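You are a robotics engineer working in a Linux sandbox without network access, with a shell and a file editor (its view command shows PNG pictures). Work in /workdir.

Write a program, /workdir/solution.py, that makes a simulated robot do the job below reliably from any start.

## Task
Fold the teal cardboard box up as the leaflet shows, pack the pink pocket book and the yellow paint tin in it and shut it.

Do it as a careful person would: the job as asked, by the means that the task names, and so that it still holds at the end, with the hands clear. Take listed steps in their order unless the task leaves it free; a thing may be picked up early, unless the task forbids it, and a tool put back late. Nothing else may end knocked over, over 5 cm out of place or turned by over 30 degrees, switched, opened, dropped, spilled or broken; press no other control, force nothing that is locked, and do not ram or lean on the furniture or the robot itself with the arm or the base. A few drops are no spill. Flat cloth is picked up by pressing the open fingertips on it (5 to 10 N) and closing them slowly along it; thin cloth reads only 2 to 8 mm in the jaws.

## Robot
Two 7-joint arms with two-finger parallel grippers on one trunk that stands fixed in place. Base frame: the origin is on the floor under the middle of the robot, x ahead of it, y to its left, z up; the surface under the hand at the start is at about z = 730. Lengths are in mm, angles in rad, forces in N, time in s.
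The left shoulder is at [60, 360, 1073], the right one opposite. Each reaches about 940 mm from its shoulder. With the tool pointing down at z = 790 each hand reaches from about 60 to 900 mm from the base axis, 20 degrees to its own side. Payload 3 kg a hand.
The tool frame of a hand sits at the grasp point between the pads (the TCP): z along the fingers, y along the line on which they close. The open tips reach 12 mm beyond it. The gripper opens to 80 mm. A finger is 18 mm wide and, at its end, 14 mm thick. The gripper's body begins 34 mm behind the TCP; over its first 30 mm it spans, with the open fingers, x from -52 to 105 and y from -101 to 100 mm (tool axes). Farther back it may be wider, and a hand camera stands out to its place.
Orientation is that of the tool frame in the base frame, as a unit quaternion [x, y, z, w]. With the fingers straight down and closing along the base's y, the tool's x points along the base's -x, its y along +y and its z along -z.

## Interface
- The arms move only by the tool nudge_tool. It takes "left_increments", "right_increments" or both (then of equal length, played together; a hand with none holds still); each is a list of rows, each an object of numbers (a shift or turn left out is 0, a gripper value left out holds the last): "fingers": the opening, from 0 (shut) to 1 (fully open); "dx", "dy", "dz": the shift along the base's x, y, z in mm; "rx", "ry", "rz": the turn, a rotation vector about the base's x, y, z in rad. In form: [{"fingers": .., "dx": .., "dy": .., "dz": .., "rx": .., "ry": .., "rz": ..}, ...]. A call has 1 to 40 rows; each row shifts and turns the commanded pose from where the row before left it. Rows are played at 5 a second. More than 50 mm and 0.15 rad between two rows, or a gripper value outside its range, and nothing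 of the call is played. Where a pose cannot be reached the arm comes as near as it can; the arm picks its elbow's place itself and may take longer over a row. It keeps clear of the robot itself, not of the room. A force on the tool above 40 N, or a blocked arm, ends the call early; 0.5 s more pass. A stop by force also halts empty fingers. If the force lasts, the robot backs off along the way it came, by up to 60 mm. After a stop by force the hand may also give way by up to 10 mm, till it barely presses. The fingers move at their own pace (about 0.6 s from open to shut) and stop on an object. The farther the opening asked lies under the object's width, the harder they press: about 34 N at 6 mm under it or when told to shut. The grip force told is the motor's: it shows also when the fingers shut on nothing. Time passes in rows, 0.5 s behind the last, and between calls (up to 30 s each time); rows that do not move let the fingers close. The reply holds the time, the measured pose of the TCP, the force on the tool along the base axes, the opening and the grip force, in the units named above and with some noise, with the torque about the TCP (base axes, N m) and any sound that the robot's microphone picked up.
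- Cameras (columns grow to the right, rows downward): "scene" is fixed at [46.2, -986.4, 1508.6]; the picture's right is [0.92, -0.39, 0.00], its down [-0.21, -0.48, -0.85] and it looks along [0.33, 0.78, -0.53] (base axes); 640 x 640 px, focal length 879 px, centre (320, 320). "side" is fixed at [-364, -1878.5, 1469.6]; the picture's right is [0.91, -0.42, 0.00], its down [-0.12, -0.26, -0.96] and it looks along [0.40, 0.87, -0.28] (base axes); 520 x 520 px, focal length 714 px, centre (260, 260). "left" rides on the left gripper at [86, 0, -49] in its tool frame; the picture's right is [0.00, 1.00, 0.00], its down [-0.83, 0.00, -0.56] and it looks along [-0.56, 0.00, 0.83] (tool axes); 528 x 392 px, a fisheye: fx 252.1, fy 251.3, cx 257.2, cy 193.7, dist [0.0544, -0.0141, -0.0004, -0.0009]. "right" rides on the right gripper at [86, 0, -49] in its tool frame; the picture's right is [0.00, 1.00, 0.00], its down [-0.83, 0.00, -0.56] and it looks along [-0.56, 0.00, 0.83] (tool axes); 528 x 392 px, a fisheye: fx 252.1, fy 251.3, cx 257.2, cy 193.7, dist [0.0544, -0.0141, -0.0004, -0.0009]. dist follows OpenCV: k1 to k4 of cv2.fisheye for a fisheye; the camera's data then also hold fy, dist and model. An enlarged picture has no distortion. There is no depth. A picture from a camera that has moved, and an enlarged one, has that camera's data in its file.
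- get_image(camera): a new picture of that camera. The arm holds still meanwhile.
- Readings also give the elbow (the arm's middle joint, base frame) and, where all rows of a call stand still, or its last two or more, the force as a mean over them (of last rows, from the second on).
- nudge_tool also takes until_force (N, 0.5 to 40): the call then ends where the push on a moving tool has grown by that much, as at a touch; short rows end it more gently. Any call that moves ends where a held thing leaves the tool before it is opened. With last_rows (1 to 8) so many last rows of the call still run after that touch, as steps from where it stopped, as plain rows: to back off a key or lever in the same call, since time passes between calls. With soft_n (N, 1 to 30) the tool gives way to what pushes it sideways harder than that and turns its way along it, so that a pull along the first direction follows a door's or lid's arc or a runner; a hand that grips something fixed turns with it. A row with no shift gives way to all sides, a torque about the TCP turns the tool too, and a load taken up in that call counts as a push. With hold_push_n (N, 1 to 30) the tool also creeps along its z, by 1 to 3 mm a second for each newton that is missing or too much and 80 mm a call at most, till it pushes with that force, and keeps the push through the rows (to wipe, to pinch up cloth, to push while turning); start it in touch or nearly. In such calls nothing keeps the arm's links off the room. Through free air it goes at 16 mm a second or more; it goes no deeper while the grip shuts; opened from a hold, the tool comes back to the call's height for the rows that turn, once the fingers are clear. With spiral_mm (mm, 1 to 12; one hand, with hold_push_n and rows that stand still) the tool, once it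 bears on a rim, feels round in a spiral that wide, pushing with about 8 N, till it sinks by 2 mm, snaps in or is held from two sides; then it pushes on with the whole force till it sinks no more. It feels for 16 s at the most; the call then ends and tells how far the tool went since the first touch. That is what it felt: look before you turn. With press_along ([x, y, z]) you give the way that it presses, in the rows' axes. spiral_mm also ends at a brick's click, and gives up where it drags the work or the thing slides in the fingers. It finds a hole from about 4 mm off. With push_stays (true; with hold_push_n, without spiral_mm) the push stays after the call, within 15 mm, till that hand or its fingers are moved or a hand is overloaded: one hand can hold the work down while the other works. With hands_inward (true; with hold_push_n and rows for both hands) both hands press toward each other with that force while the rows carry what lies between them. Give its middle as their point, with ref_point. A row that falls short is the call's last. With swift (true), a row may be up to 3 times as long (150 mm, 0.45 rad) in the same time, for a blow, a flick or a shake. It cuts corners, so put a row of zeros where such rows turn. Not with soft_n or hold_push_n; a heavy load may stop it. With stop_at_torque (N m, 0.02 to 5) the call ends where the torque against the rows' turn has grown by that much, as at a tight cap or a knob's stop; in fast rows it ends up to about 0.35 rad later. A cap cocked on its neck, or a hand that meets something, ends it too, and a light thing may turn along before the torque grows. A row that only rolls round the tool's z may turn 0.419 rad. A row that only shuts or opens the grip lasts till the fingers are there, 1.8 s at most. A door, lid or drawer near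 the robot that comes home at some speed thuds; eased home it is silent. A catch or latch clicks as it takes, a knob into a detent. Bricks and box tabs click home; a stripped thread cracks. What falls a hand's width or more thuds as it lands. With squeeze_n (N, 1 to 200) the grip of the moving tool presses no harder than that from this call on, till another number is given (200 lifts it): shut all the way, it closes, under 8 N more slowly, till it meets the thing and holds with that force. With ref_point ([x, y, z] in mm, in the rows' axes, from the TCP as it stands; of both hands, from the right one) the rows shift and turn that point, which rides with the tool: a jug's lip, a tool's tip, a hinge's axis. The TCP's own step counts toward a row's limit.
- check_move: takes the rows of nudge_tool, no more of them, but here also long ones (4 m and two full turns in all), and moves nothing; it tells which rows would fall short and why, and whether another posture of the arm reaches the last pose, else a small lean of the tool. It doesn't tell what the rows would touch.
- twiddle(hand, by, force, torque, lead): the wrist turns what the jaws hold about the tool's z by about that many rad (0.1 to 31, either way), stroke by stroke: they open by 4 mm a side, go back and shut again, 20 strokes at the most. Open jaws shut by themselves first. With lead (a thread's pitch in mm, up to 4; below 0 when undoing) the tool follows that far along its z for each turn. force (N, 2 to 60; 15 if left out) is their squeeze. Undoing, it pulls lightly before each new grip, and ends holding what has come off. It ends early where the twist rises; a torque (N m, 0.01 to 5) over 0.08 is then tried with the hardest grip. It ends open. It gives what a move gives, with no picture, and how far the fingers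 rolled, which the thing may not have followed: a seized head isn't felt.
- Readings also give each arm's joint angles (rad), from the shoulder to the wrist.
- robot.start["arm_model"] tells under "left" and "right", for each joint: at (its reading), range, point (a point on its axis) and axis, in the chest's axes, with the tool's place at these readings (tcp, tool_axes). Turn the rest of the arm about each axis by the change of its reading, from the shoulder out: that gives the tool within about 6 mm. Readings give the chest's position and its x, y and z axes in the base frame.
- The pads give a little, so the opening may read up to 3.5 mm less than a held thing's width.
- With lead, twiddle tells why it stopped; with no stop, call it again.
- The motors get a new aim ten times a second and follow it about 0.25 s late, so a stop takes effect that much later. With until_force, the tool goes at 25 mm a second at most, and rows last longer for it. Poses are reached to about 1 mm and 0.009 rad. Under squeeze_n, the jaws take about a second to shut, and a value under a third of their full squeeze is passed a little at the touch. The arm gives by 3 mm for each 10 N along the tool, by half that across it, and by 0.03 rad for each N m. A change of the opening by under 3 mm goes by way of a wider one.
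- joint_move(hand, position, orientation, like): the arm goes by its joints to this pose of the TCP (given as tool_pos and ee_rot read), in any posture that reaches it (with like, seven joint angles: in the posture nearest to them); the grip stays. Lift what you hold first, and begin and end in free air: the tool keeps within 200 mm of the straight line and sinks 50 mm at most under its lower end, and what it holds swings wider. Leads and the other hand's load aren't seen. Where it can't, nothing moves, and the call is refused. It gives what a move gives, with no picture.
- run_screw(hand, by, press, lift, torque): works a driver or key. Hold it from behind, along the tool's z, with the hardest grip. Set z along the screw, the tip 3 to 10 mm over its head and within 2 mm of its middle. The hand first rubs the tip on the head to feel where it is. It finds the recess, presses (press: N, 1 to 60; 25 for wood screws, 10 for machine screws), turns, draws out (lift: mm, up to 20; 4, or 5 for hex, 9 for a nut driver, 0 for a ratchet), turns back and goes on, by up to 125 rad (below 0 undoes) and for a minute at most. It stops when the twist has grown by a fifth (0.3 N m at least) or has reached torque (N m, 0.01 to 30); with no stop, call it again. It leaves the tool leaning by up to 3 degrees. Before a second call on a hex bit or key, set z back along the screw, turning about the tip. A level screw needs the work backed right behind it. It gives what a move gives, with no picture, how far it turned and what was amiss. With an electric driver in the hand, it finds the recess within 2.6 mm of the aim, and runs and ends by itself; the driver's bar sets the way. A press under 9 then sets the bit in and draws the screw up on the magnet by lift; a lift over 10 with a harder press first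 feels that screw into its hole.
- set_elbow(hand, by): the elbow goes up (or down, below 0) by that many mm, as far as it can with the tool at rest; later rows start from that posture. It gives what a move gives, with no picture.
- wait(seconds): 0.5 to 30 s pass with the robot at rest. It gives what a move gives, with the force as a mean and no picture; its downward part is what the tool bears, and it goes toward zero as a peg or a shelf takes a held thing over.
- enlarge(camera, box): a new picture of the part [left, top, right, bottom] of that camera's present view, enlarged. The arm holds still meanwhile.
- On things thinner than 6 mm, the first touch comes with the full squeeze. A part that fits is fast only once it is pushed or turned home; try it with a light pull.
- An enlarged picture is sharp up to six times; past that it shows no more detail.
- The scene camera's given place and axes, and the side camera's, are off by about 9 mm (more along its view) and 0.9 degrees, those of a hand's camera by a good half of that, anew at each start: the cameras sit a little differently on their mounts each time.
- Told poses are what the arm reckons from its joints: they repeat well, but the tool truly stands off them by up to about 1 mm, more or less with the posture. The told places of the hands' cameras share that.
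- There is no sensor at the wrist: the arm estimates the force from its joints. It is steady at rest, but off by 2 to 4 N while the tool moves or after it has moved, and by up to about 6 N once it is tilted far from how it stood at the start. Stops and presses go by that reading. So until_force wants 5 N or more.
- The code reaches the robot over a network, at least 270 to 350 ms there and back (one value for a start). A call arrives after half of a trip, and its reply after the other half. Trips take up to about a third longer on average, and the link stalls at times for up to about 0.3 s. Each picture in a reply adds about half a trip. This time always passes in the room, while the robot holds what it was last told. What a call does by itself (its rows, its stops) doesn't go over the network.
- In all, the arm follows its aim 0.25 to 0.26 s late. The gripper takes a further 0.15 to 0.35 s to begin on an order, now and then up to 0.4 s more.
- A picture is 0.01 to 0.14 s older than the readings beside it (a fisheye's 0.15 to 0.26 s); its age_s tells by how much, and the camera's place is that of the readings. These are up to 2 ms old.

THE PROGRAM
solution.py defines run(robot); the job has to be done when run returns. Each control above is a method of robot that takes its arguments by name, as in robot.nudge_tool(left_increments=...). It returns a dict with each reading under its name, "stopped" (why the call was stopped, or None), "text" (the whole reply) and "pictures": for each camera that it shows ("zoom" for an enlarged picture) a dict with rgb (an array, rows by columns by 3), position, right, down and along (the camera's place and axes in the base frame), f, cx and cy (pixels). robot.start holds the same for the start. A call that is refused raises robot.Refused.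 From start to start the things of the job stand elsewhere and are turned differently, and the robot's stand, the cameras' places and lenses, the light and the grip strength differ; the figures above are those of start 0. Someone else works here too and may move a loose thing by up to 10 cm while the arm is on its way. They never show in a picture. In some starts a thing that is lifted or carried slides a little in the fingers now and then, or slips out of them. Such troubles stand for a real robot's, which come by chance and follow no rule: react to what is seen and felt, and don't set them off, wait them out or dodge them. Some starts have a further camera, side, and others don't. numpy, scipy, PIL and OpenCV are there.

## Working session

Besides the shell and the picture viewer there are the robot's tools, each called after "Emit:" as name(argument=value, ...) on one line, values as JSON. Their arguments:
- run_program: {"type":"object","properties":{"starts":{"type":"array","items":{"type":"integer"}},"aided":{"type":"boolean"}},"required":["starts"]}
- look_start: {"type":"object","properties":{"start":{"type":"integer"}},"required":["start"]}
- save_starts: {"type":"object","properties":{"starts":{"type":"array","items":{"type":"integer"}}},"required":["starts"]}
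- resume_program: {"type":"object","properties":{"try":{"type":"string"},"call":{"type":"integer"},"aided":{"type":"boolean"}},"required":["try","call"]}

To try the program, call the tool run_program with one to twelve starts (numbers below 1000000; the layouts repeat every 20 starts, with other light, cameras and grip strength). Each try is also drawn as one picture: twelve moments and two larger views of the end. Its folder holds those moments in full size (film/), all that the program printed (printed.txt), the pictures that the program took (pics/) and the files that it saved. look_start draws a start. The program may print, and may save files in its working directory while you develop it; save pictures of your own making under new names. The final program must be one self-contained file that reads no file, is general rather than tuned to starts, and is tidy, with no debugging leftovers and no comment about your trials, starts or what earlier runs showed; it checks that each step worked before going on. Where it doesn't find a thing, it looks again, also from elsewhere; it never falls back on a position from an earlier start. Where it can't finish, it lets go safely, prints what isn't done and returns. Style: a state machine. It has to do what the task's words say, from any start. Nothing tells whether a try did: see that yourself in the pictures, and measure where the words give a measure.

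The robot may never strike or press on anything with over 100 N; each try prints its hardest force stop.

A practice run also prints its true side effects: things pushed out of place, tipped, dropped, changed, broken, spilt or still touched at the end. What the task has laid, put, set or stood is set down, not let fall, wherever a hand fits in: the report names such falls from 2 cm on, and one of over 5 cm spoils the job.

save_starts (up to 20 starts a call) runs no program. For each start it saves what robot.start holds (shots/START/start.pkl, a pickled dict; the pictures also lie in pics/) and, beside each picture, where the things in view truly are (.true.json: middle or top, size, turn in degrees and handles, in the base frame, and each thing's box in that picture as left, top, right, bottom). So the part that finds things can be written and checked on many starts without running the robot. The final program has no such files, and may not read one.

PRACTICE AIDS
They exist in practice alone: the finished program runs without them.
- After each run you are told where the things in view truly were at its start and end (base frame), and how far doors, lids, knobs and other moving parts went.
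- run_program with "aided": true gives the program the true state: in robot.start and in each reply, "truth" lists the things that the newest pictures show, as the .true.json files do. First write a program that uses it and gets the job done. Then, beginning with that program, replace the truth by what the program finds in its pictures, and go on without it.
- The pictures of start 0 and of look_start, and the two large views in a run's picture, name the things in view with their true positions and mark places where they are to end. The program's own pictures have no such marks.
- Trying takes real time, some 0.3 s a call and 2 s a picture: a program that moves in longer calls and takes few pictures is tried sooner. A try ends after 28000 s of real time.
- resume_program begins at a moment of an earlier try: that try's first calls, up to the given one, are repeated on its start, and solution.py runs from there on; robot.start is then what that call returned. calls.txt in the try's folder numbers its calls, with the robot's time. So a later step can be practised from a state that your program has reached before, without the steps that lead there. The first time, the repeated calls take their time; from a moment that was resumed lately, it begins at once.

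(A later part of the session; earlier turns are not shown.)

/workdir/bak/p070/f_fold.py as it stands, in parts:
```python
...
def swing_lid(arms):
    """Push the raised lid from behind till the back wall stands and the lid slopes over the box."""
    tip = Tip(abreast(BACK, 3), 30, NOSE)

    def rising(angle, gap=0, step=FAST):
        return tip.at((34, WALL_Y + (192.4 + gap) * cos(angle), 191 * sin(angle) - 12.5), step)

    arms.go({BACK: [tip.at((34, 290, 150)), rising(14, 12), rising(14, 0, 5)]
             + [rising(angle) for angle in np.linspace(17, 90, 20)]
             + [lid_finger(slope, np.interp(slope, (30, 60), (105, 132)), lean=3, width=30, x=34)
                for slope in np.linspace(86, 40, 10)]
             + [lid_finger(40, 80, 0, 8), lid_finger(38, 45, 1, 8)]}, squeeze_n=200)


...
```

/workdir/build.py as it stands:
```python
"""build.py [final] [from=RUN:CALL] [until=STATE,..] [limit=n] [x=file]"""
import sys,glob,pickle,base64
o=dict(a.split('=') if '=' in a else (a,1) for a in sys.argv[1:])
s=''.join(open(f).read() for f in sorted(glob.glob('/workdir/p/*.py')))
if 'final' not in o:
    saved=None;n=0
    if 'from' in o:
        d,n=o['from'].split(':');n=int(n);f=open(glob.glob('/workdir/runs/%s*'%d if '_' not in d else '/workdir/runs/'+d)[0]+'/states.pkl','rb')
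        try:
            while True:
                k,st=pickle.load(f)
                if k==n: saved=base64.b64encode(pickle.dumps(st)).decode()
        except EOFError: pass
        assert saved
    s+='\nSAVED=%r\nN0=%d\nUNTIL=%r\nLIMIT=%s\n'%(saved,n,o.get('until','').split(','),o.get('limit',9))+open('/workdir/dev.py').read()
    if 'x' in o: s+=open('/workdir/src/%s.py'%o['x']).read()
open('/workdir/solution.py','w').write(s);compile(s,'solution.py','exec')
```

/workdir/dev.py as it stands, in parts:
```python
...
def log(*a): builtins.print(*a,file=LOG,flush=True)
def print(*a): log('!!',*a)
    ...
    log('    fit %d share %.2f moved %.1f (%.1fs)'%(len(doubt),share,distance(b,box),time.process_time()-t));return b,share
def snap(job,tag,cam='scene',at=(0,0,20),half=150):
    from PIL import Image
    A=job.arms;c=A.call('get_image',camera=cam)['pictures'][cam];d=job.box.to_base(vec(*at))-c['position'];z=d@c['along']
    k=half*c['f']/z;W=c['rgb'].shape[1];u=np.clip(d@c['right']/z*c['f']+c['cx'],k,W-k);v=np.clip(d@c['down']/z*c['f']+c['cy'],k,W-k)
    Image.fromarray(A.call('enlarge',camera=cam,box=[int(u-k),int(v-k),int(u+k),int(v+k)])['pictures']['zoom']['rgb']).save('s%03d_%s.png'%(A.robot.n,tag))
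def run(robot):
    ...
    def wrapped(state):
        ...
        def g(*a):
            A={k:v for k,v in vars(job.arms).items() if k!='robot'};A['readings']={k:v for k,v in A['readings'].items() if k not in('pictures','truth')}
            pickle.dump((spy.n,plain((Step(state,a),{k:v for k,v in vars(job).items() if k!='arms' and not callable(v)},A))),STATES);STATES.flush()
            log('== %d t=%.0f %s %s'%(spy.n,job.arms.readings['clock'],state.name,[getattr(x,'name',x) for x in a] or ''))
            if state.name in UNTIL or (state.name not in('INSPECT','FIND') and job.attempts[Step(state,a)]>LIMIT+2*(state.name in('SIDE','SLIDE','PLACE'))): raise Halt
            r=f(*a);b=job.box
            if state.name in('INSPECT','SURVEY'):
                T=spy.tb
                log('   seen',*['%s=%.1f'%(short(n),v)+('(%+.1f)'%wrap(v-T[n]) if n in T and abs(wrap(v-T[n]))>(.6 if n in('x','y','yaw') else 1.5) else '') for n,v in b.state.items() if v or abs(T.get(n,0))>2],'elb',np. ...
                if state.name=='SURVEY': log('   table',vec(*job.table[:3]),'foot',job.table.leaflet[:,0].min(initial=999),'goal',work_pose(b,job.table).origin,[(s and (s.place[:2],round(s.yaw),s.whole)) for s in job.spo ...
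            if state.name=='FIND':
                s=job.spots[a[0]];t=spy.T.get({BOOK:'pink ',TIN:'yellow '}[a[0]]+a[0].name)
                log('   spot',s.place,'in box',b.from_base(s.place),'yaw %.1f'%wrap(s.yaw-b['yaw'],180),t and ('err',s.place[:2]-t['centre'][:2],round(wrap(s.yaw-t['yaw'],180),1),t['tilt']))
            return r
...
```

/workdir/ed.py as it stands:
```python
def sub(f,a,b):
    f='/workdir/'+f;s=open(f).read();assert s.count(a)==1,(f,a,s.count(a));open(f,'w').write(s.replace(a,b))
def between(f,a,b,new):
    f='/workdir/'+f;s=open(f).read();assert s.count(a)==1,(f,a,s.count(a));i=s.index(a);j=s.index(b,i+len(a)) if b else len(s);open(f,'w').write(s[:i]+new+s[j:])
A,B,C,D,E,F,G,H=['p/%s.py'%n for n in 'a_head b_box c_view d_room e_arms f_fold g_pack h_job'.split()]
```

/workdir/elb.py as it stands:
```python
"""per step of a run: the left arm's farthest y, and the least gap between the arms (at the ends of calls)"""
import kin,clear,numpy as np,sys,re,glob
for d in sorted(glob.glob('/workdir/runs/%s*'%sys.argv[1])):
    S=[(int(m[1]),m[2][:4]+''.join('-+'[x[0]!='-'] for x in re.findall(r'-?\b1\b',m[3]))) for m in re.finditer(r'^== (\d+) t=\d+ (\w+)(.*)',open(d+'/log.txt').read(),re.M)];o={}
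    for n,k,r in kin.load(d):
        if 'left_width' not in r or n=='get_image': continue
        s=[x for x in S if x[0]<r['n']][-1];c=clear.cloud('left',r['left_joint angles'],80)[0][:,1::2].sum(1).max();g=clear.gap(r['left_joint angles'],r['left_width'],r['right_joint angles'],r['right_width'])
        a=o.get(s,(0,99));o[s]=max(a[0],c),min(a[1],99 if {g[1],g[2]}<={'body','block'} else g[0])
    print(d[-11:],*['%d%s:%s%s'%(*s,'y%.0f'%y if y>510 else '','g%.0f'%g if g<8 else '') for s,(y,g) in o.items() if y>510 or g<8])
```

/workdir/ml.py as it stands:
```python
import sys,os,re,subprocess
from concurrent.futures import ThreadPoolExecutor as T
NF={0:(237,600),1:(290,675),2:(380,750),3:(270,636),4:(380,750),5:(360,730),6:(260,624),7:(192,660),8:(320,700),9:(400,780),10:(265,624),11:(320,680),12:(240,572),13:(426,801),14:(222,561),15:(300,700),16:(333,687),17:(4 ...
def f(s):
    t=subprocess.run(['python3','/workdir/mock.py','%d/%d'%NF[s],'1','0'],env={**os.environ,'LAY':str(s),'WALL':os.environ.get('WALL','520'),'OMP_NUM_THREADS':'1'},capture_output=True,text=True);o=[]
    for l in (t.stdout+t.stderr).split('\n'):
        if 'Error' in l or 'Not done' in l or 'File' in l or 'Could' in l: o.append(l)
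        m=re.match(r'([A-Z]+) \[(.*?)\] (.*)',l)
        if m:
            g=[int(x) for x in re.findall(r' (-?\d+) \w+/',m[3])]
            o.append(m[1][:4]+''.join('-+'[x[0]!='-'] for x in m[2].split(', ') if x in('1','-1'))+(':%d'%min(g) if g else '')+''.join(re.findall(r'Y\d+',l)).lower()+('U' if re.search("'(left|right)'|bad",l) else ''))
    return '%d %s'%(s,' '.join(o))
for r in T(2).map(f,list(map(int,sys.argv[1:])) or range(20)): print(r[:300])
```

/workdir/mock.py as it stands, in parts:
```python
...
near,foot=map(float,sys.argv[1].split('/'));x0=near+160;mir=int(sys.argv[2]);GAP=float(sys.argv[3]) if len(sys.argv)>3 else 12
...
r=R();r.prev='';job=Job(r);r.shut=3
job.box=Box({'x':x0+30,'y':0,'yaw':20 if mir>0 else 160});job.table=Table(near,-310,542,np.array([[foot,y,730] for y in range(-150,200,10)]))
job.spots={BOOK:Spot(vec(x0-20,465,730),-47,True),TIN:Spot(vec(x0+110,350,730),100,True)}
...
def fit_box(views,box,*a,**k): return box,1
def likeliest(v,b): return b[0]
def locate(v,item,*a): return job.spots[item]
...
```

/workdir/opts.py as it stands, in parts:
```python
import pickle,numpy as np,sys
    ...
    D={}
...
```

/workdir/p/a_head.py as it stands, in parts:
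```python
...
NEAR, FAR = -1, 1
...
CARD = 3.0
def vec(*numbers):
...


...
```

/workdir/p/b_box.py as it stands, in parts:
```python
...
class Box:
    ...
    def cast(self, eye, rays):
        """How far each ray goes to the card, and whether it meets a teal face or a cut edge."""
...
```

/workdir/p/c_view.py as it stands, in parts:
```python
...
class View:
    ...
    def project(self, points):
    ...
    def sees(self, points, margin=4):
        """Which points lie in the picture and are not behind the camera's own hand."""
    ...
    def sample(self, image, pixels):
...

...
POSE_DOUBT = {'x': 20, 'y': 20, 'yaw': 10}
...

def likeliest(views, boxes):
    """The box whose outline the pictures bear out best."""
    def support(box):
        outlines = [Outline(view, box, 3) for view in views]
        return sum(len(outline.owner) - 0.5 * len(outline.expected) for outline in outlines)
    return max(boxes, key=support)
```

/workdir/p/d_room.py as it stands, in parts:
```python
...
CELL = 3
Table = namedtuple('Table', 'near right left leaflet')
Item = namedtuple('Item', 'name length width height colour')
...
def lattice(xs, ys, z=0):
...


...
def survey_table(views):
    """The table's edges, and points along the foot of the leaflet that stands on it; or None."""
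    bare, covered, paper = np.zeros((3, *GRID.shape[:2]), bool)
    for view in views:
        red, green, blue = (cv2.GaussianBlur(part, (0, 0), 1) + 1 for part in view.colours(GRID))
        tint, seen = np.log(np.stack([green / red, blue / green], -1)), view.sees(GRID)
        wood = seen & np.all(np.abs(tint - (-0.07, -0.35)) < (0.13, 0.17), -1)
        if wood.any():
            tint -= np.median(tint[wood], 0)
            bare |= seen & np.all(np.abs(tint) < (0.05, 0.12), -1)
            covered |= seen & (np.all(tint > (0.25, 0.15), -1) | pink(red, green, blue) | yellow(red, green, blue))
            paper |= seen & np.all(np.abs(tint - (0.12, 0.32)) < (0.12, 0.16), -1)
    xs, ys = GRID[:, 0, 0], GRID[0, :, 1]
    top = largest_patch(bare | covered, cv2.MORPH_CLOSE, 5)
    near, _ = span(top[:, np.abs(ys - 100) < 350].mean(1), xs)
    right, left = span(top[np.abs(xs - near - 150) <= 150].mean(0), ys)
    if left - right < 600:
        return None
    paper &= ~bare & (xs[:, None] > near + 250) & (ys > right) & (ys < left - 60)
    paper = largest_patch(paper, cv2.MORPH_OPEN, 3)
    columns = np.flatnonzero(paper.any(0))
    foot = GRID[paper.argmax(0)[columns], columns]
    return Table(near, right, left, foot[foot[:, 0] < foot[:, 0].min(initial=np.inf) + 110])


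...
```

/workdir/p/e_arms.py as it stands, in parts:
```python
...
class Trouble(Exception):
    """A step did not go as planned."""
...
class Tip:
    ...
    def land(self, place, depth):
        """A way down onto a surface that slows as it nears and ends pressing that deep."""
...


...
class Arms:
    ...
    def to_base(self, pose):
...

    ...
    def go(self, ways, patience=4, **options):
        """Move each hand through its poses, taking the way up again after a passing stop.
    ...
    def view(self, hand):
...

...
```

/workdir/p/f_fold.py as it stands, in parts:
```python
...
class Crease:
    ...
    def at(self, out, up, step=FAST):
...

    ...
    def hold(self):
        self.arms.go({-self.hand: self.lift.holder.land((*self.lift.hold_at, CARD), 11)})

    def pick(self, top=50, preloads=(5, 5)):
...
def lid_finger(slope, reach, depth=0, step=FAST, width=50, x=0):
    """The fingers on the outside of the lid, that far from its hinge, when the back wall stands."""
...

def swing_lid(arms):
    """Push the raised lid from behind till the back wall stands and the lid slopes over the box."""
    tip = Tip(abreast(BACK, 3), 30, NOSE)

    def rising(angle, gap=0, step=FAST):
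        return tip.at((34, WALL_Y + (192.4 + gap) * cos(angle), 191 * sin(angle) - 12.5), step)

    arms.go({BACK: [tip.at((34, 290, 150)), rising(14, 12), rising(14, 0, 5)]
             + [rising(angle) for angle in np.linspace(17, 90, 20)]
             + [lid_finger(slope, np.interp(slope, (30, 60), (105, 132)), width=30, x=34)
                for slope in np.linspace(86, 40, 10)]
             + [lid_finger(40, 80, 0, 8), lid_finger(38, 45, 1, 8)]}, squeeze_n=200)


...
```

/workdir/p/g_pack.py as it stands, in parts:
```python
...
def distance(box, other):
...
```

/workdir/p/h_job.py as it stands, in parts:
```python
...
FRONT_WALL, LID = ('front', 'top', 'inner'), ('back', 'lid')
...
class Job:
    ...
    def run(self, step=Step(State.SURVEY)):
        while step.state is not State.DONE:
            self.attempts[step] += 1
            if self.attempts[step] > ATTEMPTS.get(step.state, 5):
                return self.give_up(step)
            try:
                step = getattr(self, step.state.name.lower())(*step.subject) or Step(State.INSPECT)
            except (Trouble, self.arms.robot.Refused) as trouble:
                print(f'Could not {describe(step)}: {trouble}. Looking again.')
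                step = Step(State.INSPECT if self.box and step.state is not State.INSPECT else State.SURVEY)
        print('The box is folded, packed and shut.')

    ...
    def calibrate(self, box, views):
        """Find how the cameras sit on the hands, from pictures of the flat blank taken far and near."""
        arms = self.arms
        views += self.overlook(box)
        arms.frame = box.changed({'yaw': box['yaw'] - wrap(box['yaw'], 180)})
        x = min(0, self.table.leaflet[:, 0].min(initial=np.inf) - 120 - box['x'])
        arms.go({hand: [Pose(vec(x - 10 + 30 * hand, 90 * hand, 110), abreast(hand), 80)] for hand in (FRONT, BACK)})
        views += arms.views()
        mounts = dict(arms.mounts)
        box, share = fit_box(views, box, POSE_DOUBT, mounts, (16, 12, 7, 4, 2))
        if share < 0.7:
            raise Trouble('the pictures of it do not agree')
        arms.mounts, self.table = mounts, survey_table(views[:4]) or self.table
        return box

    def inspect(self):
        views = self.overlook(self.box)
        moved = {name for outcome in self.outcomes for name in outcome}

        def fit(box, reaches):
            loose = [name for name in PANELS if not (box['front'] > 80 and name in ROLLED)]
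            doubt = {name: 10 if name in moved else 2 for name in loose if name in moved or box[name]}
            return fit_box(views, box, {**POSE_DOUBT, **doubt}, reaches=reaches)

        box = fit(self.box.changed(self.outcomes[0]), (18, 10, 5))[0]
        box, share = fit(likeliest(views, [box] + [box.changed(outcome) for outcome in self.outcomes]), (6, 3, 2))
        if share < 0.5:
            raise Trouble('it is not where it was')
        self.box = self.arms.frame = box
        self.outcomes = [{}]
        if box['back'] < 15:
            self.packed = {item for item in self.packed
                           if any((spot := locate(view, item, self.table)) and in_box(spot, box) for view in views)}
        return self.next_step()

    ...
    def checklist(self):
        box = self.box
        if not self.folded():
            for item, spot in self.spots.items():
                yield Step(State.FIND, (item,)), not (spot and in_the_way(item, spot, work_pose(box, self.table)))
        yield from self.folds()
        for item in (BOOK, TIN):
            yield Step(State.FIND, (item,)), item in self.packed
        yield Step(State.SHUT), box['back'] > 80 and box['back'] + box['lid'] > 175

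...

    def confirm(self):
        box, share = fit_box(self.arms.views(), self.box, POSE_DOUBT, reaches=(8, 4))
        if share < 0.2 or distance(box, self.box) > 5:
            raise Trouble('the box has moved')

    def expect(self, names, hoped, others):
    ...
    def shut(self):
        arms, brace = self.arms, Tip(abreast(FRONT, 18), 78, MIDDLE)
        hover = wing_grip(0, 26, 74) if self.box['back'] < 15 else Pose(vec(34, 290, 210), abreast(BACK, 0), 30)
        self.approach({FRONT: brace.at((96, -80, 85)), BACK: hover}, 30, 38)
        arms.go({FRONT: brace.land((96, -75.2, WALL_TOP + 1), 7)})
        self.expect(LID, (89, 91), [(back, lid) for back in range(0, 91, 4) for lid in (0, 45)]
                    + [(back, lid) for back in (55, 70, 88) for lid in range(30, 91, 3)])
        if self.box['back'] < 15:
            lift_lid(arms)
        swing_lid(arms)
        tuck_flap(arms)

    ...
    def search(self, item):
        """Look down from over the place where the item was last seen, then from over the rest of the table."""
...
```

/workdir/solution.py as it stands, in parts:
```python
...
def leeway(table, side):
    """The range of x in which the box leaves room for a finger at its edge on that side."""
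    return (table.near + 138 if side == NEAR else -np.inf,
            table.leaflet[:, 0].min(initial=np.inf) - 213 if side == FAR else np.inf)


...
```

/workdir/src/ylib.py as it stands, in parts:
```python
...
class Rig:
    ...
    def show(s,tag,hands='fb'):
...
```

```bash
cd /workdir && cp bak/p070/g_pack.py bak/p070/h_job.py bak/p070/f_fold.py p/ && python3 - <<'E'
from ed import *
sub(F,"np.interp(slope, (30, 60), (105, 132)), lean=3, width=30, x=34)","np.interp(slope, (42, 66), (80, 134)), lean=14, width=30, x=34)")
sub(F,"np.linspace(86, 40, 10)]","np.linspace(86, 42, 14)]")
sub(F,"[lid_finger(40, 80, 0, 8), lid_finger(38, 45, 1, 8)]","[lid_finger(38, 45, 1, 8)]")
E
export OMP_NUM_THREADS=1; for s in 14 12 6 16 13 0 3 2 19; do echo $s; done | xargs -P2 -I{} python3 opt.py {} SHUT; python3 opts.py; sed -i "s/'1','0'\]/'1',os.environ.get('GAP','10')]/" ml.py; python3 ml.py; python3 clear.py runs/06[5-9]* runs/070* | cut -c1-220
```

```text
## lid left
SHUT   30/38:9 30/46:-2 30/54:-18 30/30:-41 30/14:-44 14/38:-49  best: gap 17 wall 46 shelf 15 lim 0.02 0.11
## lid right
SHUT   30/38:7 30/54:7 22/54:-10 22/38:-10 38/14:-14 38/22:-14  best: gap 7 wall 42 shelf 19 lim 0.23 0.04
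0 
1 
2 
3 
4 
5 
6 
7 
8 
9 
10 CARRy521
11 
12 
13 SLIDy520
14 EAR--:5
15 
16 
17 
18 SLIDy521
19 
runs/065_start16 min 116 bulge pilot call 4 []
runs/066_start0 min -1 wrist bulge call 39 ['-1 wrist bulge c39 guard', '6 wrist bulge c40 stop', '0 wrist bulge c45 guard', '-0 wrist bulge c46 guard']
runs/066_start12 min -2 bulge bulge call 36 ['7 bulge bulge c17 stop', '6 bulge bulge c18 stop', '0 bulge bulge c37 stop']
runs/066_start13 min 11 bulge bulge call 31 []
runs/066_start16 min -0 fore bulge call 41 ['49 bulge bulge c17 stop', '51 bulge bulge c27 stop', '117 wrist bulge c75 stop', '107 wrist bulge c76 stop']
runs/067_start16 min 139 bulge bulge call 33 ['247 bulge bulge c7 stop', '257 wrist bulge c11 stop', '260 bulge bulge c21 stop', '263 bulge bulge c22 stop']
runs/068_start0 min 1 block body call 74 []
runs/068_start16 min 2 body block call 101 []
runs/069_start0 min 1 block body call 66 ['56 body body c152 stop', '58 body body c154 stop', '366 bulge bulge c246 stop', '372 bulge bulge c247 stop']
runs/069_start16 min 2 body body call 139 ['47 block body c19 stop']
runs/070_start0 min 2 block body call 56 ['30 wrist bulge c147 stop', '44 wrist bulge c150 stop', '51 wrist bulge c152 stop', '161 fore fore c275 stop']
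runs/070_start16 min 2 body block call 264 ['134 fore finger c293 stop', '149 fore fore c308 stop']
```

```bash
cd /workdir && python3 - <<'E'
from ed import *
sub(F,'''        self.arms.go({-self.hand: self.lift.holder.land((*self.lift.hold_at, CARD), 11)})
''','''        """Press the card down, drawing toward the working hand and against the arm's creep from its shoulder."""
        tip, place = self.lift.holder, vec(*self.lift.hold_at, CARD)
        pressed = place + vec(-3.3, -2.3 * self.hand, -12) + 2 * self.outward
        self.arms.go({-self.hand: tip.land(place, 2) + [tip.at(pressed, 1.5)]})
''')
sub(C,'''def likeliest(views, boxes):''','''def stray_card(view, box, table):
    """The area of the table around the box that looks teal although the box should not cover it."""
    points = box.to_base(lattice(np.arange(-170, 171, 5), np.arange(-230, 361, 5)).reshape(-1, 3))
    teal = view.sample(cv2.erode(view.teal.astype(np.uint8), np.ones((7, 7), np.uint8)), view.project(points))
    points = points[view.sees(points) & (teal > 0.5) & (points[:, 0] < table.far)]
    return 25 * np.isinf(box.cast(view.eye, points - view.eye)[0]).sum()


def likeliest(views, boxes):''')
sub(D,"'near right left leaflet'","'near far right left leaflet'")
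sub(D,'''    return Table(near, right, left, foot[foot[:, 0] < foot[:, 0].min(initial=np.inf) + 110])''','''    far = foot[:, 0].min(initial=np.inf)
    return Table(near, far, right, left, foot[foot[:, 0] < far + 110])''')
sub(D,'''"""The table's edges, and points''','''"""The edges of the table's free part, and points''')
sub(G,'''    return (table.near + 138 if side == NEAR else -np.inf,
            table.leaflet[:, 0].min(initial=np.inf) - 213 if side == FAR else np.inf)''','''    return table.near + 138 if side == NEAR else -np.inf, table.far - 213 if side == FAR else np.inf''')
sub(H,"self.table.leaflet[:, 0].min(initial=np.inf) - 120","self.table.far - 120")
sub(H,'''        if share < 0.5:
            raise Trouble('it is not where it was')''','''        if share < 0.3 or not self.covers(views, box):
            raise Trouble('it is not where it was')''')
sub(H,'''    def confirm(self):
        box, share = fit_box(self.arms.views(), self.box, POSE_DOUBT, reaches=(8, 4))
        if share < 0.2 or distance(box, self.box) > 5:''','''    def covers(self, views, box):
        """Whether the box accounts for the card that the pictures show."""
        return all(stray_card(view, box, self.table) < 800 for view in views)

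    def confirm(self):
        views = self.arms.views()
        box, share = fit_box(views, self.box, POSE_DOUBT, reaches=(8, 4))
        if share < 0.2 or distance(box, self.box) > 5 or not self.covers(views, box):''')
sub(H,"box['back'] + box['lid'] > 175","box['back'] + box['lid'] > 173")
sub(H,"self.expect(LID, (89, 91),","self.expect(LID, (88, 93),")
sub('dev.py',"vec(*job.table[:3]),'foot',job.table.leaflet[:,0].min(initial=999)","vec(*job.table[:4])")
sub('dev.py',"def snap(","""_stray=stray_card
def stray_card(*a):
    s=_stray(*a)
    if s>300: log('!! stray',s)
    return s
def snap(""")
sub('mock.py',"Table(near,-310,542,","Table(near,foot,-310,542,")
sub('mock.py',"def likeliest(v,b)","def stray_card(*a): return 0\ndef likeliest(v,b)")
E
python3 ml.py 0 5; python3 build.py limit=3
```

```text
0 
5 
```

Emit:
run_program(starts=[14,2,13,19], aided=true)

```text
start 14: the program ran to its end; ended at 201 s after 88 calls; force stops 21, the hardest at 54 N; side effects: none; picture: runs/071_start14/film.png
truly, at the start (base frame, mm): teal cardboard box middle [379.0, -26.0, 731.0], turned 4.0 degrees; pink pocket book middle [283.0, 337.0, 740.0], turned 177.0 degrees; teal cardboard box inside top [379.0, -24.0, 733.0], turned 4.0 degrees; yellow paint tin middle [506.0, 461.0, 739.0], turned 80.0 degrees; box leaflet middle [657.0, 141.0, 863.0], turned -76.0 degrees; teal cardboard box right side middle [485.0, -19.0, 731.0], turned to -0.0 degrees (shut 90.0, open 0.0); teal cardboard box right back ear middle [478.0, 81.0, 731.0], turned to 0.0 degrees (shut 90.0, open 0.0); teal cardboard box right front ear middle [491.0, -121.0, 731.0], turned to -0.0 degrees (shut 90.0, open 0.0); teal cardboard box right lid wing middle [462.0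, 179.0, 731.0], turned to 0.0 degrees (shut 90.0, open 0.0); teal cardboard box back wall middle [373.0, 75.0, 731.0], turned to -0.0 degrees (shut 90.0, open 0.0); teal cardboard box lid flap middle [361.0, 261.0, 731.0], turned to 0.0 degrees (shut 90.0, open 0.0); teal cardboard box front wall middle [386.0, -126.0, 731.0], turned to -0.0 degrees (shut 90.0, open 0.0); teal cardboard box wall top middle [387.0, -153.0, 731.0], turned to -0.0 degrees (shut 90.0, open 0.0); teal cardboard box lid middle [367.0, 170.0, 731.0], turned to 0.0 degrees (shut 90.0, open 0.0); teal cardboard box inner wall middle [389.0, -180.0, 731.0], turned to 0.0 degrees (shut 90.0, open 0.0); teal cardboard box left side middle [274.0, -32.0, 731.0], turned to -0.0 degrees (shut 90.0, open 0.0)
truly, at the end (base frame, mm): teal cardboard box middle [379.0, -26.0, 731.0], turned 4.0 degrees; pink pocket book middle [293.0, 338.0, 740.0], turned 177.0 degrees; teal cardboard box inside top [379.0, -24.0, 733.0], turned 4.0 degrees; yellow paint tin middle [506.0, 461.0, 739.0], turned 80.0 degrees; teal cardboard box lid flap middle [361.0, 261.0, 731.0], turned to 0.0 degrees (shut 90.0, open 0.0); teal cardboard box right lid wing middle [462.0, 179.0, 731.0], turned to 0.0 degrees (shut 90.0, open 0.0); brown sample album middle [579.0, -412.0, 1096.0], turned -90.0 degrees; teal cardboard box lid middle [367.0, 170.0, 731.0], turned to 0.0 degrees (shut 90.0, open 0.0); black sample album middle [577.0, -453.0, 1083.0], turned -90.0 degrees; teal cardboard box left lid wing middle [272.0, 167.0, 731.0], turned to 0.0 degrees (shut 90.0, open 0.0); box leaflet middle [657.0, 141.0, 863.0], turned -76.0 degrees; teal cardboard box right back ear middle [478.0, 81.0, 731.0], turned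 to 0.0 degrees (shut 90.0, open 0.0); teal cardboard box back wall middle [373.0, 75.0, 731.0], turned to -0.0 degrees (shut 90.0, open 0.0); teal cardboard box left back ear middle [268.0, 68.0, 731.0], turned to 0.0 degrees (shut 90.0, open 0.0); teal cardboard box right side middle [485.0, -19.0, 731.0], turned to -0.0 degrees (shut 90.0, open 0.0); teal cardboard box inner wall middle [389.0, -180.0, 731.0], turned to 0.0 degrees (shut 90.0, open 0.0)
truly, parts that move: teal cardboard box right side turns from 90 (shut) to 0 (open) degrees: -0 at the start, -0 to -0 on the way, -0 at the end; teal cardboard box right back ear turns from 90 (shut) to 0 (open) degrees: 0 at the start, 0 to 0 on the way, 0 at the end; teal cardboard box right front ear turns from 90 (shut) to 0 (open) degrees: -0 at the start, -0 to -0 on the way, -0 at the end; teal cardboard box right lid wing turns from 90 (shut) to 0 (open) degrees: 0 at the start, 0 to 0 on the way, 0 at the end; teal cardboard box back wall turns from 90 (shut) to 0 (open) degrees: -0 at the start, -0 to -0 on the way, -0 at the end; teal cardboard box lid flap turns from 90 (shut) to 0 (open) degrees: 0 at the start, 0 to 0 on the way, 0 at the end; teal cardboard box front wall turns from 90 (shut) to 0 (open) degrees: -0 at the start, -0 to -0 on the way, -0 at the end; teal cardboard box wall top turns from 90 (shut) to 0 (open) degrees: -0 at the start, -0 to -0 on the way, -0 at the end

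start 2: the program ran to its end; ended at 537 s after 234 calls; force stops 7, the hardest at 50 N; side effects: none; picture: runs/071_start2/film.png
truly, at the start (base frame, mm): teal cardboard box middle [547.0, 40.0, 731.0], turned 147.0 degrees; pink pocket book middle [461.0, 437.0, 740.0], turned 124.0 degrees; teal cardboard box inside top [546.0, 39.0, 733.0], turned 147.0 degrees; yellow paint tin middle [500.0, 274.0, 739.0], turned 35.0 degrees; teal cardboard box back wall middle [493.0, -45.0, 731.0], turned to -0.0 degrees (shut 90.0, open 0.0); teal cardboard box left back ear middle [582.0, -101.0, 731.0], turned to 0.0 degrees (shut 90.0, open 0.0); teal cardboard box lid middle [442.0, -125.0, 731.0], turned to 0.0 degrees (shut 90.0, open 0.0); teal cardboard box left lid wing middle [520.0, -179.0, 731.0], turned to 0.0 degrees (shut 90.0, open 0.0); teal cardboard box left side middle [636.0, -16.0, 731.0], turned to -0.0 degrees (shut 90.0, open 0.0); teal cardboard box right back ear middle [404.0, 13.0, 731.0], turned to 0.0 degrees (shut 90.0, open 0.0); teal cardboard box right lid wing middle [360.0, -76.0, 731.0], turned to 0.0 degrees (shut 90.0, open 0.0); teal cardboard box lid flap middle [393.0, -202.0, 731.0], turned to 0.0 degrees (shut 90.0, open 0.0); teal cardboard box right side middle [458.0, 97.0, 731.0], turned to 0.0 degrees (shut 90.0, open 0.0); teal cardboard box front wall middle [601.0, 125.0, 731.0], turned to -0.0 degrees (shut 90.0, open 0.0); teal cardboard box left front ear middle [691.0, 70.0, 731.0], turned to -0.0 degrees (shut 90.0, open 0.0); teal cardboard box wall top middle [616.0, 148.0, 731.0], turned to -0.0 degrees (shut 90.0, open 0.0)
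truly, at the end (base frame, mm): teal cardboard box middle [488.0, 22.0, 732.0], turned -180.0 degrees; pink pocket book middle [461.0, 437.0, 740.0], turned 124.0 degrees; teal cardboard box inside top [488.0, 20.0, 733.0], turned -180.0 degrees; yellow paint tin middle [524.0, 324.0, 739.0], turned 30.0 degrees; teal cardboard box inner wall middle [487.0, 115.0, 792.0], turned to 21.9 degrees (shut 90.0, open 0.0); teal cardboard box wall top middle [487.0, 130.0, 770.0], turned to 57.6 degrees (shut 90.0, open 0.0); teal cardboard box front wall middle [487.0, 114.0, 749.0], turned to 47.5 degrees (shut 90.0, open 0.0); teal cardboard box left front ear middle [542.0, 98.0, 758.0], turned to 84.9 degrees (shut 90.0, open 0.0); teal cardboard box right front ear middle [433.0, 97.0, 758.0], turned to 85.8 degrees (shut 90.0, open 0.0); teal cardboard box lid middle [489.0, -175.0, 731.0], turned to 0.0 degrees (shut 90.0, open 0.0); teal cardboard box left back ear middle [544.0, -53.0, 757.0], turned to 86.0 degrees (shut 90.0, open 0.0); teal cardboard box right back ear middle [431.0, -55.0, 758.0], turned to 84.4 degrees (shut 90.0, open 0.0); teal cardboard box back wall middle [488.0, -79.0, 732.0], turned to -0.0 degrees (shut 90.0, open 0.0); teal cardboard box left lid wing middle [584.0, -177.0, 732.0], turned to 0.2 degrees (shut 90.0, open 0.0); teal cardboard box right lid wing middle [393.0, -178.0, 732.0], turned to 0.2 degrees (shut 90.0, open 0.0); teal cardboard box lid flap middle [489.0, -266.0, 732.0], turned to 0.2 degrees (shut 90.0, open 0.0)
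truly, parts that move: teal cardboard box back wall turns from 90 (shut) to 0 (open) degrees: -0 at the start, -0 to 2.5 on the way, -0 at the end; teal cardboard box left back ear turns from 90 (shut) to 0 (open) degrees: 0 at the start, -16.2 to 86.5 on the way, 86 at the end; teal cardboard box lid turns from 90 (shut) to 0 (open) degrees: 0 at the start, -0.1 to 2.4 on the way, 0 at the end; teal cardboard box left lid wing turns from 90 (shut) to 0 (open) degrees: 0 at the start, 0 to 0.2 on the way, 0.2 at the end; teal cardboard box left side turns from 90 (shut) to 0 (open) degrees: -0 at the start, -0 to 143.5 on the way, 85.8 at the end; teal cardboard box right back ear turns from 90 (shut) to 0 (open) degrees: 0 at the start, -14.3 to 84.9 on the way, 84.4 at the end; teal cardboard box right lid wing turns from 90 (shut) to 0 (open) degrees: 0 at the start, 0 to 0.2 on the way, 0.2 at the end; teal cardboard box lid flap turns from 90 (shut) to 0 (open) degrees: 0 at the start, 0 to 0.2 on the way, 0.2 at the end

start 13: the program ran to its end; ended at 839 s after 347 calls; force stops 0; side effects: none; picture: runs/071_start13/film.png
truly, at the start (base frame, mm): teal cardboard box middle [618.0, -23.0, 731.0], turned 44.0 degrees; pink pocket book middle [724.0, 362.0, 740.0], turned -19.0 degrees; teal cardboard box inside top [617.0, -22.0, 733.0], turned 44.0 degrees; yellow paint tin middle [605.0, 468.0, 739.0], turned 167.0 degrees; teal cardboard box left side middle [542.0, -97.0, 731.0], turned to 0.0 degrees (shut 90.0, open 0.0); teal cardboard box left front ear middle [614.0, -170.0, 731.0], turned to -0.0 degrees (shut 90.0, open 0.0); teal cardboard box left back ear middle [472.0, -25.0, 731.0], turned to 0.0 degrees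 (shut 90.0, open 0.0); teal cardboard box front wall middle [688.0, -95.0, 731.0], turned to -0.0 degrees (shut 90.0, open 0.0); teal cardboard box back wall middle [547.0, 49.0, 731.0], turned to -0.0 degrees (shut 90.0, open 0.0); teal cardboard box wall top middle [707.0, -114.0, 731.0], turned to -0.0 degrees (shut 90.0, open 0.0); teal cardboard box lid flap middle [417.0, 182.0, 731.0], turned to 0.0 degrees (shut 90.0, open 0.0); teal cardboard box right lid wing middle [546.0, 186.0, 731.0], turned to 0.0 degrees (shut 90.0, open 0.0); teal cardboard box inner wall middle [726.0, -134.0, 731.0], turned to -0.0 degrees (shut 90.0, open 0.0); teal cardboard box right side middle [693.0, 51.0, 731.0], turned to -0.0 degrees (shut 90.0, open 0.0); teal cardboard box left lid wing middle [410.0, 53.0, 731.0], turned to 0.0 degrees (shut 90.0, open 0.0); teal cardboard box right front ear middle [765.0, -22.0, 731.0], turned to -0.0 degrees (shut 90.0, open 0.0)
truly, at the end (base frame, mm): teal cardboard box middle [577.0, -63.0, 731.0], turned -1.0 degrees; pink pocket book middle [580.0, -91.0, 743.0], turned -1.0 degrees; teal cardboard box inside top [577.0, -61.0, 733.0], turned -1.0 degrees; yellow paint tin middle [582.0, -17.0, 742.0], turned 179.0 degrees; teal cardboard box wall top middle [576.0, -136.0, 780.0], turned to 84.5 degrees (shut 90.0, open 0.0); teal cardboard box lid flap middle [576.0, -128.0, 757.0], turned to 86.0 degrees (shut 90.0, open 0.0); teal cardboard box inner wall middle [576.0, -132.0, 756.0], turned to 94.6 degrees (shut 90.0, open 0.0); teal cardboard box front wall middle [576.0, -140.0, 756.0], turned to 89.4 degrees (shut 90.0, open 0.0); teal cardboard box lid middle [577.0, -56.0, 778.0], turned to 93.6 degrees (shut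 90.0, open 0.0); teal cardboard box right front ear middle [628.0, -137.0, 756.0], turned to 89.6 degrees (shut 90.0, open 0.0); teal cardboard box left front ear middle [523.0, -135.0, 756.0], turned to 89.6 degrees (shut 90.0, open 0.0); teal cardboard box right lid wing middle [653.0, -60.0, 760.0], turned to 92.7 degrees (shut 90.0, open 0.0); teal cardboard box left lid wing middle [501.0, -57.0, 760.0], turned to 91.1 degrees (shut 90.0, open 0.0); teal cardboard box right side middle [659.0, -64.0, 756.0], turned to 89.5 degrees (shut 90.0, open 0.0); teal cardboard box left side middle [495.0, -61.0, 756.0], turned to 89.5 degrees (shut 90.0, open 0.0); teal cardboard box back wall middle [578.0, 15.0, 756.0], turned to 87.4 degrees (shut 90.0, open 0.0)
truly, parts that move: teal cardboard box left side turns from 90 (shut) to 0 (open) degrees: 0 at the start, 0 to 142.3 on the way, 89.5 at the end; teal cardboard box left front ear turns from 90 (shut) to 0 (open) degrees: -0 at the start, -12.8 to 90.8 on the way, 89.6 at the end; teal cardboard box left back ear turns from 90 (shut) to 0 (open) degrees: 0 at the start, -13.1 to 90 on the way, 89.4 at the end; teal cardboard box front wall turns from 90 (shut) to 0 (open) degrees: -0 at the start, -0 to 90.5 on the way, 89.4 at the end; teal cardboard box back wall turns from 90 (shut) to 0 (open) degrees: -0 at the start, -1.1 to 90.5 on the way, 87.4 at the end; teal cardboard box wall top turns from 90 (shut) to 0 (open) degrees: -0 at the start, -0 to 97.7 on the way, 84.5 at the end; teal cardboard box lid flap turns from 90 (shut) to 0 (open) degrees: 0 at the start, 0 to 128.7 on the way, 86 at the end; teal cardboard box right lid wing turns from 90 (shut) to 0 (open) degrees: 0 at the start, 0 to 157.2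 on the way, 92.7 at the end

start 19: the program ran to its end; ended at 798 s after 316 calls; force stops 0; side effects: none; picture: runs/071_start19/film.png
truly, at the start (base frame, mm): teal cardboard box middle [581.0, 10.0, 731.0], turned -173.0 degrees; pink pocket book middle [504.0, 386.0, 740.0], turned -94.0 degrees; teal cardboard box inside top [581.0, 9.0, 733.0], turned -173.0 degrees; yellow paint tin middle [447.0, 254.0, 739.0], turned 91.0 degrees; teal cardboard box right back ear middle [488.0, -102.0, 731.0], turned to 0.0 degrees (shut 90.0, open 0.0); teal cardboard box right side middle [476.0, -2.0, 731.0], turned to -0.0 degrees (shut 90.0, open 0.0); teal cardboard box back wall middle [593.0, -90.0, 731.0], turned to -0.0 degrees (shut 90.0, open 0.0); teal cardboard box right lid wing middle [510.0, -199.0, 731.0], turned to 0.0 degrees (shut 90.0, open 0.0); teal cardboard box right front ear middle [464.0, 100.0, 731.0], turned to -0.0 degrees (shut 90.0, open 0.0); teal cardboard box lid middle [604.0, -185.0, 731.0], turned to 0.0 degrees (shut 90.0, open 0.0); teal cardboard box front wall middle [569.0, 110.0, 731.0], turned to -0.0 degrees (shut 90.0, open 0.0); teal cardboard box wall top middle [566.0, 137.0, 731.0], turned to -0.0 degrees (shut 90.0, open 0.0); teal cardboard box left back ear middle [698.0, -77.0, 731.0], turned to 0.0 degrees (shut 90.0, open 0.0); teal cardboard box left side middle [686.0, 23.0, 731.0], turned to -0.0 degrees (shut 90.0, open 0.0); teal cardboard box inner wall middle [563.0, 164.0, 731.0], turned to 0.0 degrees (shut 90.0, open 0.0); teal cardboard box left lid wing middle [699.0, -177.0, 731.0], turned to 0.0 degrees (shut 90.0, open 0.0)
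truly, at the end (base frame, mm): teal cardboard box middle [486.0, 36.0, 731.0], turned -179.0 degrees; pink pocket book middle [490.0, 64.0, 743.0], turned -179.0 degrees; teal cardboard box inside top [486.0, 34.0, 733.0], turned -179.0 degrees; yellow paint tin middle [486.0, -10.0, 742.0], turned -179.0 degrees; teal cardboard box wall top middle [484.0, 109.0, 780.0], turned to 87.2 degrees (shut 90.0, open 0.0); teal cardboard box front wall middle [484.0, 113.0, 756.0], turned to 89.4 degrees (shut 90.0, open 0.0); teal cardboard box inner wall middle [484.0, 106.0, 756.0], turned to 92.0 degrees (shut 90.0, open 0.0); teal cardboard box lid flap middle [484.0, 101.0, 757.0], turned to 86.0 degrees (shut 90.0, open 0.0); teal cardboard box left front ear middle [537.0, 110.0, 756.0], turned to 89.6 degrees (shut 90.0, open 0.0); teal cardboard box right front ear middle [432.0, 108.0, 756.0], turned to 89.6 degrees (shut 90.0, open 0.0); teal cardboard box lid middle [486.0, 29.0, 778.0], turned to 93.7 degrees (shut 90.0, open 0.0); teal cardboard box back wall middle [487.0, -42.0, 756.0], turned to 87.4 degrees (shut 90.0, open 0.0); teal cardboard box left back ear middle [542.0, -37.0, 756.0], turned to 89.4 degrees (shut 90.0, open 0.0); teal cardboard box right back ear middle [432.0, -39.0, 756.0], turned to 89.4 degrees (shut 90.0, open 0.0); teal cardboard box left lid wing middle [562.0, 33.0, 760.0], turned to 92.6 degrees (shut 90.0, open 0.0); teal cardboard box left side middle [567.0, 37.0, 756.0], turned to 89.5 degrees (shut 90.0, open 0.0)
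truly, parts that move: teal cardboard box right back ear turns from 90 (shut) to 0 (open) degrees: 0 at the start, -16.5 to 90.1 on the way, 89.4 at the end; teal cardboard box right side turns from 90 (shut) to 0 (open) degrees: -0 at the start, -0 to 143.5 on the way, 89.5 at the end; teal cardboard box back wall turns from 90 (shut) to 0 (open) degrees: -0 at the start, -1.1 to 90.6 on the way, 87.4 at the end; teal cardboard box right lid wing turns from 90 (shut) to 0 (open) degrees: 0 at the start, 0 to 158.1 on the way, 91.9 at the end; teal cardboard box right front ear turns from 90 (shut) to 0 (open) degrees: -0 at the start, -16.1 to 90.7 on the way, 89.6 at the end; teal cardboard box lid turns from 90 (shut) to 0 (open) degrees: 0 at the start, -0.9 to 93.7 on the way, 93.7 at the end; teal cardboard box front wall turns from 90 (shut) to 0 (open) degrees: -0 at the start, -0 to 90.6 on the way, 89.4 at the end; teal cardboard box wall top turns from 90 (shut) to 0 (open) degrees: -0 at the start, -0 to 97.7 on the way, 87.2 at the end
```

```bash
cd /workdir && cat > s.sh <<'E'
#!/bin/bash
# s.sh RUNGLOB [fromcall] : terse summary of the logs
cd /workdir; for d in runs/$1*; do echo -n "#### ${d#runs/} $(tail -1 $d/calls.txt | cut -d' ' -f1-2):"; grep -E '^==|^!!|##|^   (seen|table|spot)|^halted|Error|^  File' $d/log.txt | python3 -c "
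import sys,re
last={};n=0;N=int('${2:-0}')
for l in sys.stdin:
    l=l.rstrip()
    if l.startswith('=='): n=int(l.split()[1])
    if l.startswith('   seen'):
        o=[]
        for k,v,e in re.findall(r'(\w+)=(-?[\d.]+)(\([^)]*\))?',l):
            if e and (abs(float(e[1:-1]))<(2.5 if k in('x','y') else 1 if k=='ya' else 8 if float(v)==0 else 4) or k in('to','in')): e=''
            if e or abs(float(v)-last.get(k,0))>(8 if k[0]=='e' else 5) and k not in('to','in'): o.append('%s%.0f%s'%('' if not e and k[0] in'ew' else k,float(v),e))
            last[k]=float(v)
        if n>=N and o: print('>'+','.join(o),end='')
    elif n<N or 'INSPECT' in l: pass
    elif l.startswith('=='): print(' '+re.sub(r' t=\d+|[][,\x27 ]|None|pocket|paint','',l[3:].replace('-1','-').replace('[1','[+').replace(' 1]','+')).strip(),end='')
    elif '##' in l:
        m=re.search(r'limit at (\d+)',l)
        print('{%s}'%(m[1]+'N' if m else 'left' if 'left the tool' in l else 'touch' if 'as much' in l else 'c'*l.count('click') if 'click' in l else l.split()[0]+l[l.index('##')+2:][:130]),end='')
    elif l.startswith('   spot'):
        m=re.search(r'in box \[(.*?)\] yaw (\S+)',l);print('(%.0f,%.0f,%.0f)'%(*map(float,m[1].split()[:2]),float(m[2])),end='')
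    elif l.startswith('   table'): pass
    else: print(' '+l[:150].replace('. Looking again.',''),end='')
print()"; done
E
./s.sh 071; python3 elb.py 071
```

```text
#### 071_start13 347 838.8: 0SURVEY>x618,y-22,ya45 12PLACE- !! Could not see how far the box is folded: it is not where it was 24SURVEY>x610,y-44,ya16 !! stray 400 30PLACE- !! stray 400>x596,ya8 40PLACE- !! stray 400>x588 49SIDE->sN47 65SIDE+>sF78 80SIDE->sN85 93SIDE+>sF85 106EAR+->85 117PLACE0 128EAR++>85 139EAR-+>87 151EAR-->85 161ROLL{left}{left}{left}{left}>fr90 192LATCH{cc} 201PLACE-150>y-155 212WING->95,x575 229WING+>94 244FLAP>fl75 260PLACE048>x576,y-58 271FINDbook(139,422,-17) 275CARRYbook{left} !! Could not carry the pocket book: it slipped out of the fingers 285FINDbook(140,422,-18) 288CARRYbook{touch} 298FINDbook(1,-31,0) 301FINDtin(18,524,-12) 303SLIDEtin 307FINDtin(21,463,-12) 310CARRYtin{touch} 319FINDtin(3,42,1) 325SHUT>ba82(-5.7),li95,fl76(-10.4),x574(-2.7),y-67(-4.3) !! The box is folded, packed and shut.
#### 071_start14 88 201.1: 0SURVEY>x379,y-25 12FINDbook{40N}(-74,367,-7) 17SLIDEbook{41N}{43N}{40N} !! Could not slide the pocket book: stopped in row 3 (left hand): the force on the tool passed its limit at 40 N (the readings are from after the stop{40N} 28FINDbook{40N}(-73,368,-7) 32SLIDEbook{42N}{47N}{46N} !! Could not slide the pocket book: stopped in row 3 (left hand): the force on the tool passed its limit at 46 N (the readings are from after the stop{40N} 43FINDbook(-70,368,-7) 46SLIDEbook{42N}{40N} !! Could not slide the pocket book: stopped in row 3 (left hand): the force on the tool passed its limit at 40 N (the readings are from after the stop{40N} 56FINDbook(-68,368,-7) 60SLIDEbook{41N}{40N} !! Could not slide the pocket book: stopped in row 3 (left hand): the force on the tool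 passed its limit at 40 N (the readings are from after the stop{40N} 70FINDbook{40N}(-68,368,-7) 74SLIDEbook{40N}{46N}{54N} !! Could not slide the pocket book: stopped in row 3 (left hand): the force on the tool passed its limit at 54 N (the readings are from after the stop{40N} 85FINDbook(-64,367,-7) 88SLIDEbook halted
#### 071_start19 316 797.7: 0SURVEY>x582,y9,ya-173 !! stray 375 12FINDtin(-106,-259,84) 16SLIDEtin 22FINDtin(72,-239,83) 29PLACE- !! stray 375>x502,y20 41PLACE- !! stray 325>x490 50SIDE->sN45 66SIDE+>sF78 81SIDE->sN85 94SIDE+>sF85 107EAR+->85 118EAR++>86 128EAR-+>86 140EAR-->86 150ROLL{left}{left}{left}>fr90 180LATCH{cc} 190PLACE-150>y136 201WING->94,x479 218WING+>93 233FLAP>fl78 249PLACE048>x486,y32 260FINDbook(22,-352,85) 264CARRYbook{touch} 274FINDbook(2,-30,-1) 277FINDtin(144,-220,-90) 279CARRYtin{touch} 288FINDtin(-2,44,1) 294SHUT>ba85,li93,fl78(-8.3),eNb85(-4.2),y37 !! The box is folded, packed and shut.
#### 071_start2 234 536.9: 0SURVEY>x547,y39,ya147 12FINDtin(-166,-174,67) 20SLIDEtin 24FINDtin(-170,-222,66) 31PLACE->x522,y24,ya165 43PLACE- !! stray 375>x511,ya171 54PLACE- !! stray 375>x502 63PLACE- !! stray 375>x496 72SIDE->sN46 87SIDE+>sF79 102SIDE->sN85 115SIDE+>sF85 128EAR+->84 139EAR++>85 149EAR-+>84 161EAR-->86 171ROLL{40N}{left}{left} !! Could not fold the front wall over the ears: stopped in row 3 (left hand): the held thing left the tool; the commanded pose is now the measured one>fr50,eNf91(+4.8),sF85(-5.7),eFf90(+4.2),x481,ya167 188PLACE0>eNf91(+5.2),eFf90(+4.6),x488,ya179 198ROLL{46N}{46N}{48N} !! Could not fold the front wall over the ears: stopped in row 5 (left hand): the force on the tool passed its limit at 48 N (the readings are from af>eNf91(+5.1),eFf90(+5.1),x494,y8 211ROLL{43N}{50N}{49N} !! Could not fold the front wall over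 the ears: stopped in row 5 (left hand): the force on the tool passed its limit at 49 N (the readings are from af>y-4 224PLACE0>eNf90(+4.1),x487,y20 234ROLL halted
071_start13 303SLID:y518
071_start14 0SURV:y514
071_start19
/071_start2 198ROLL:g5 211ROLL:g7
```

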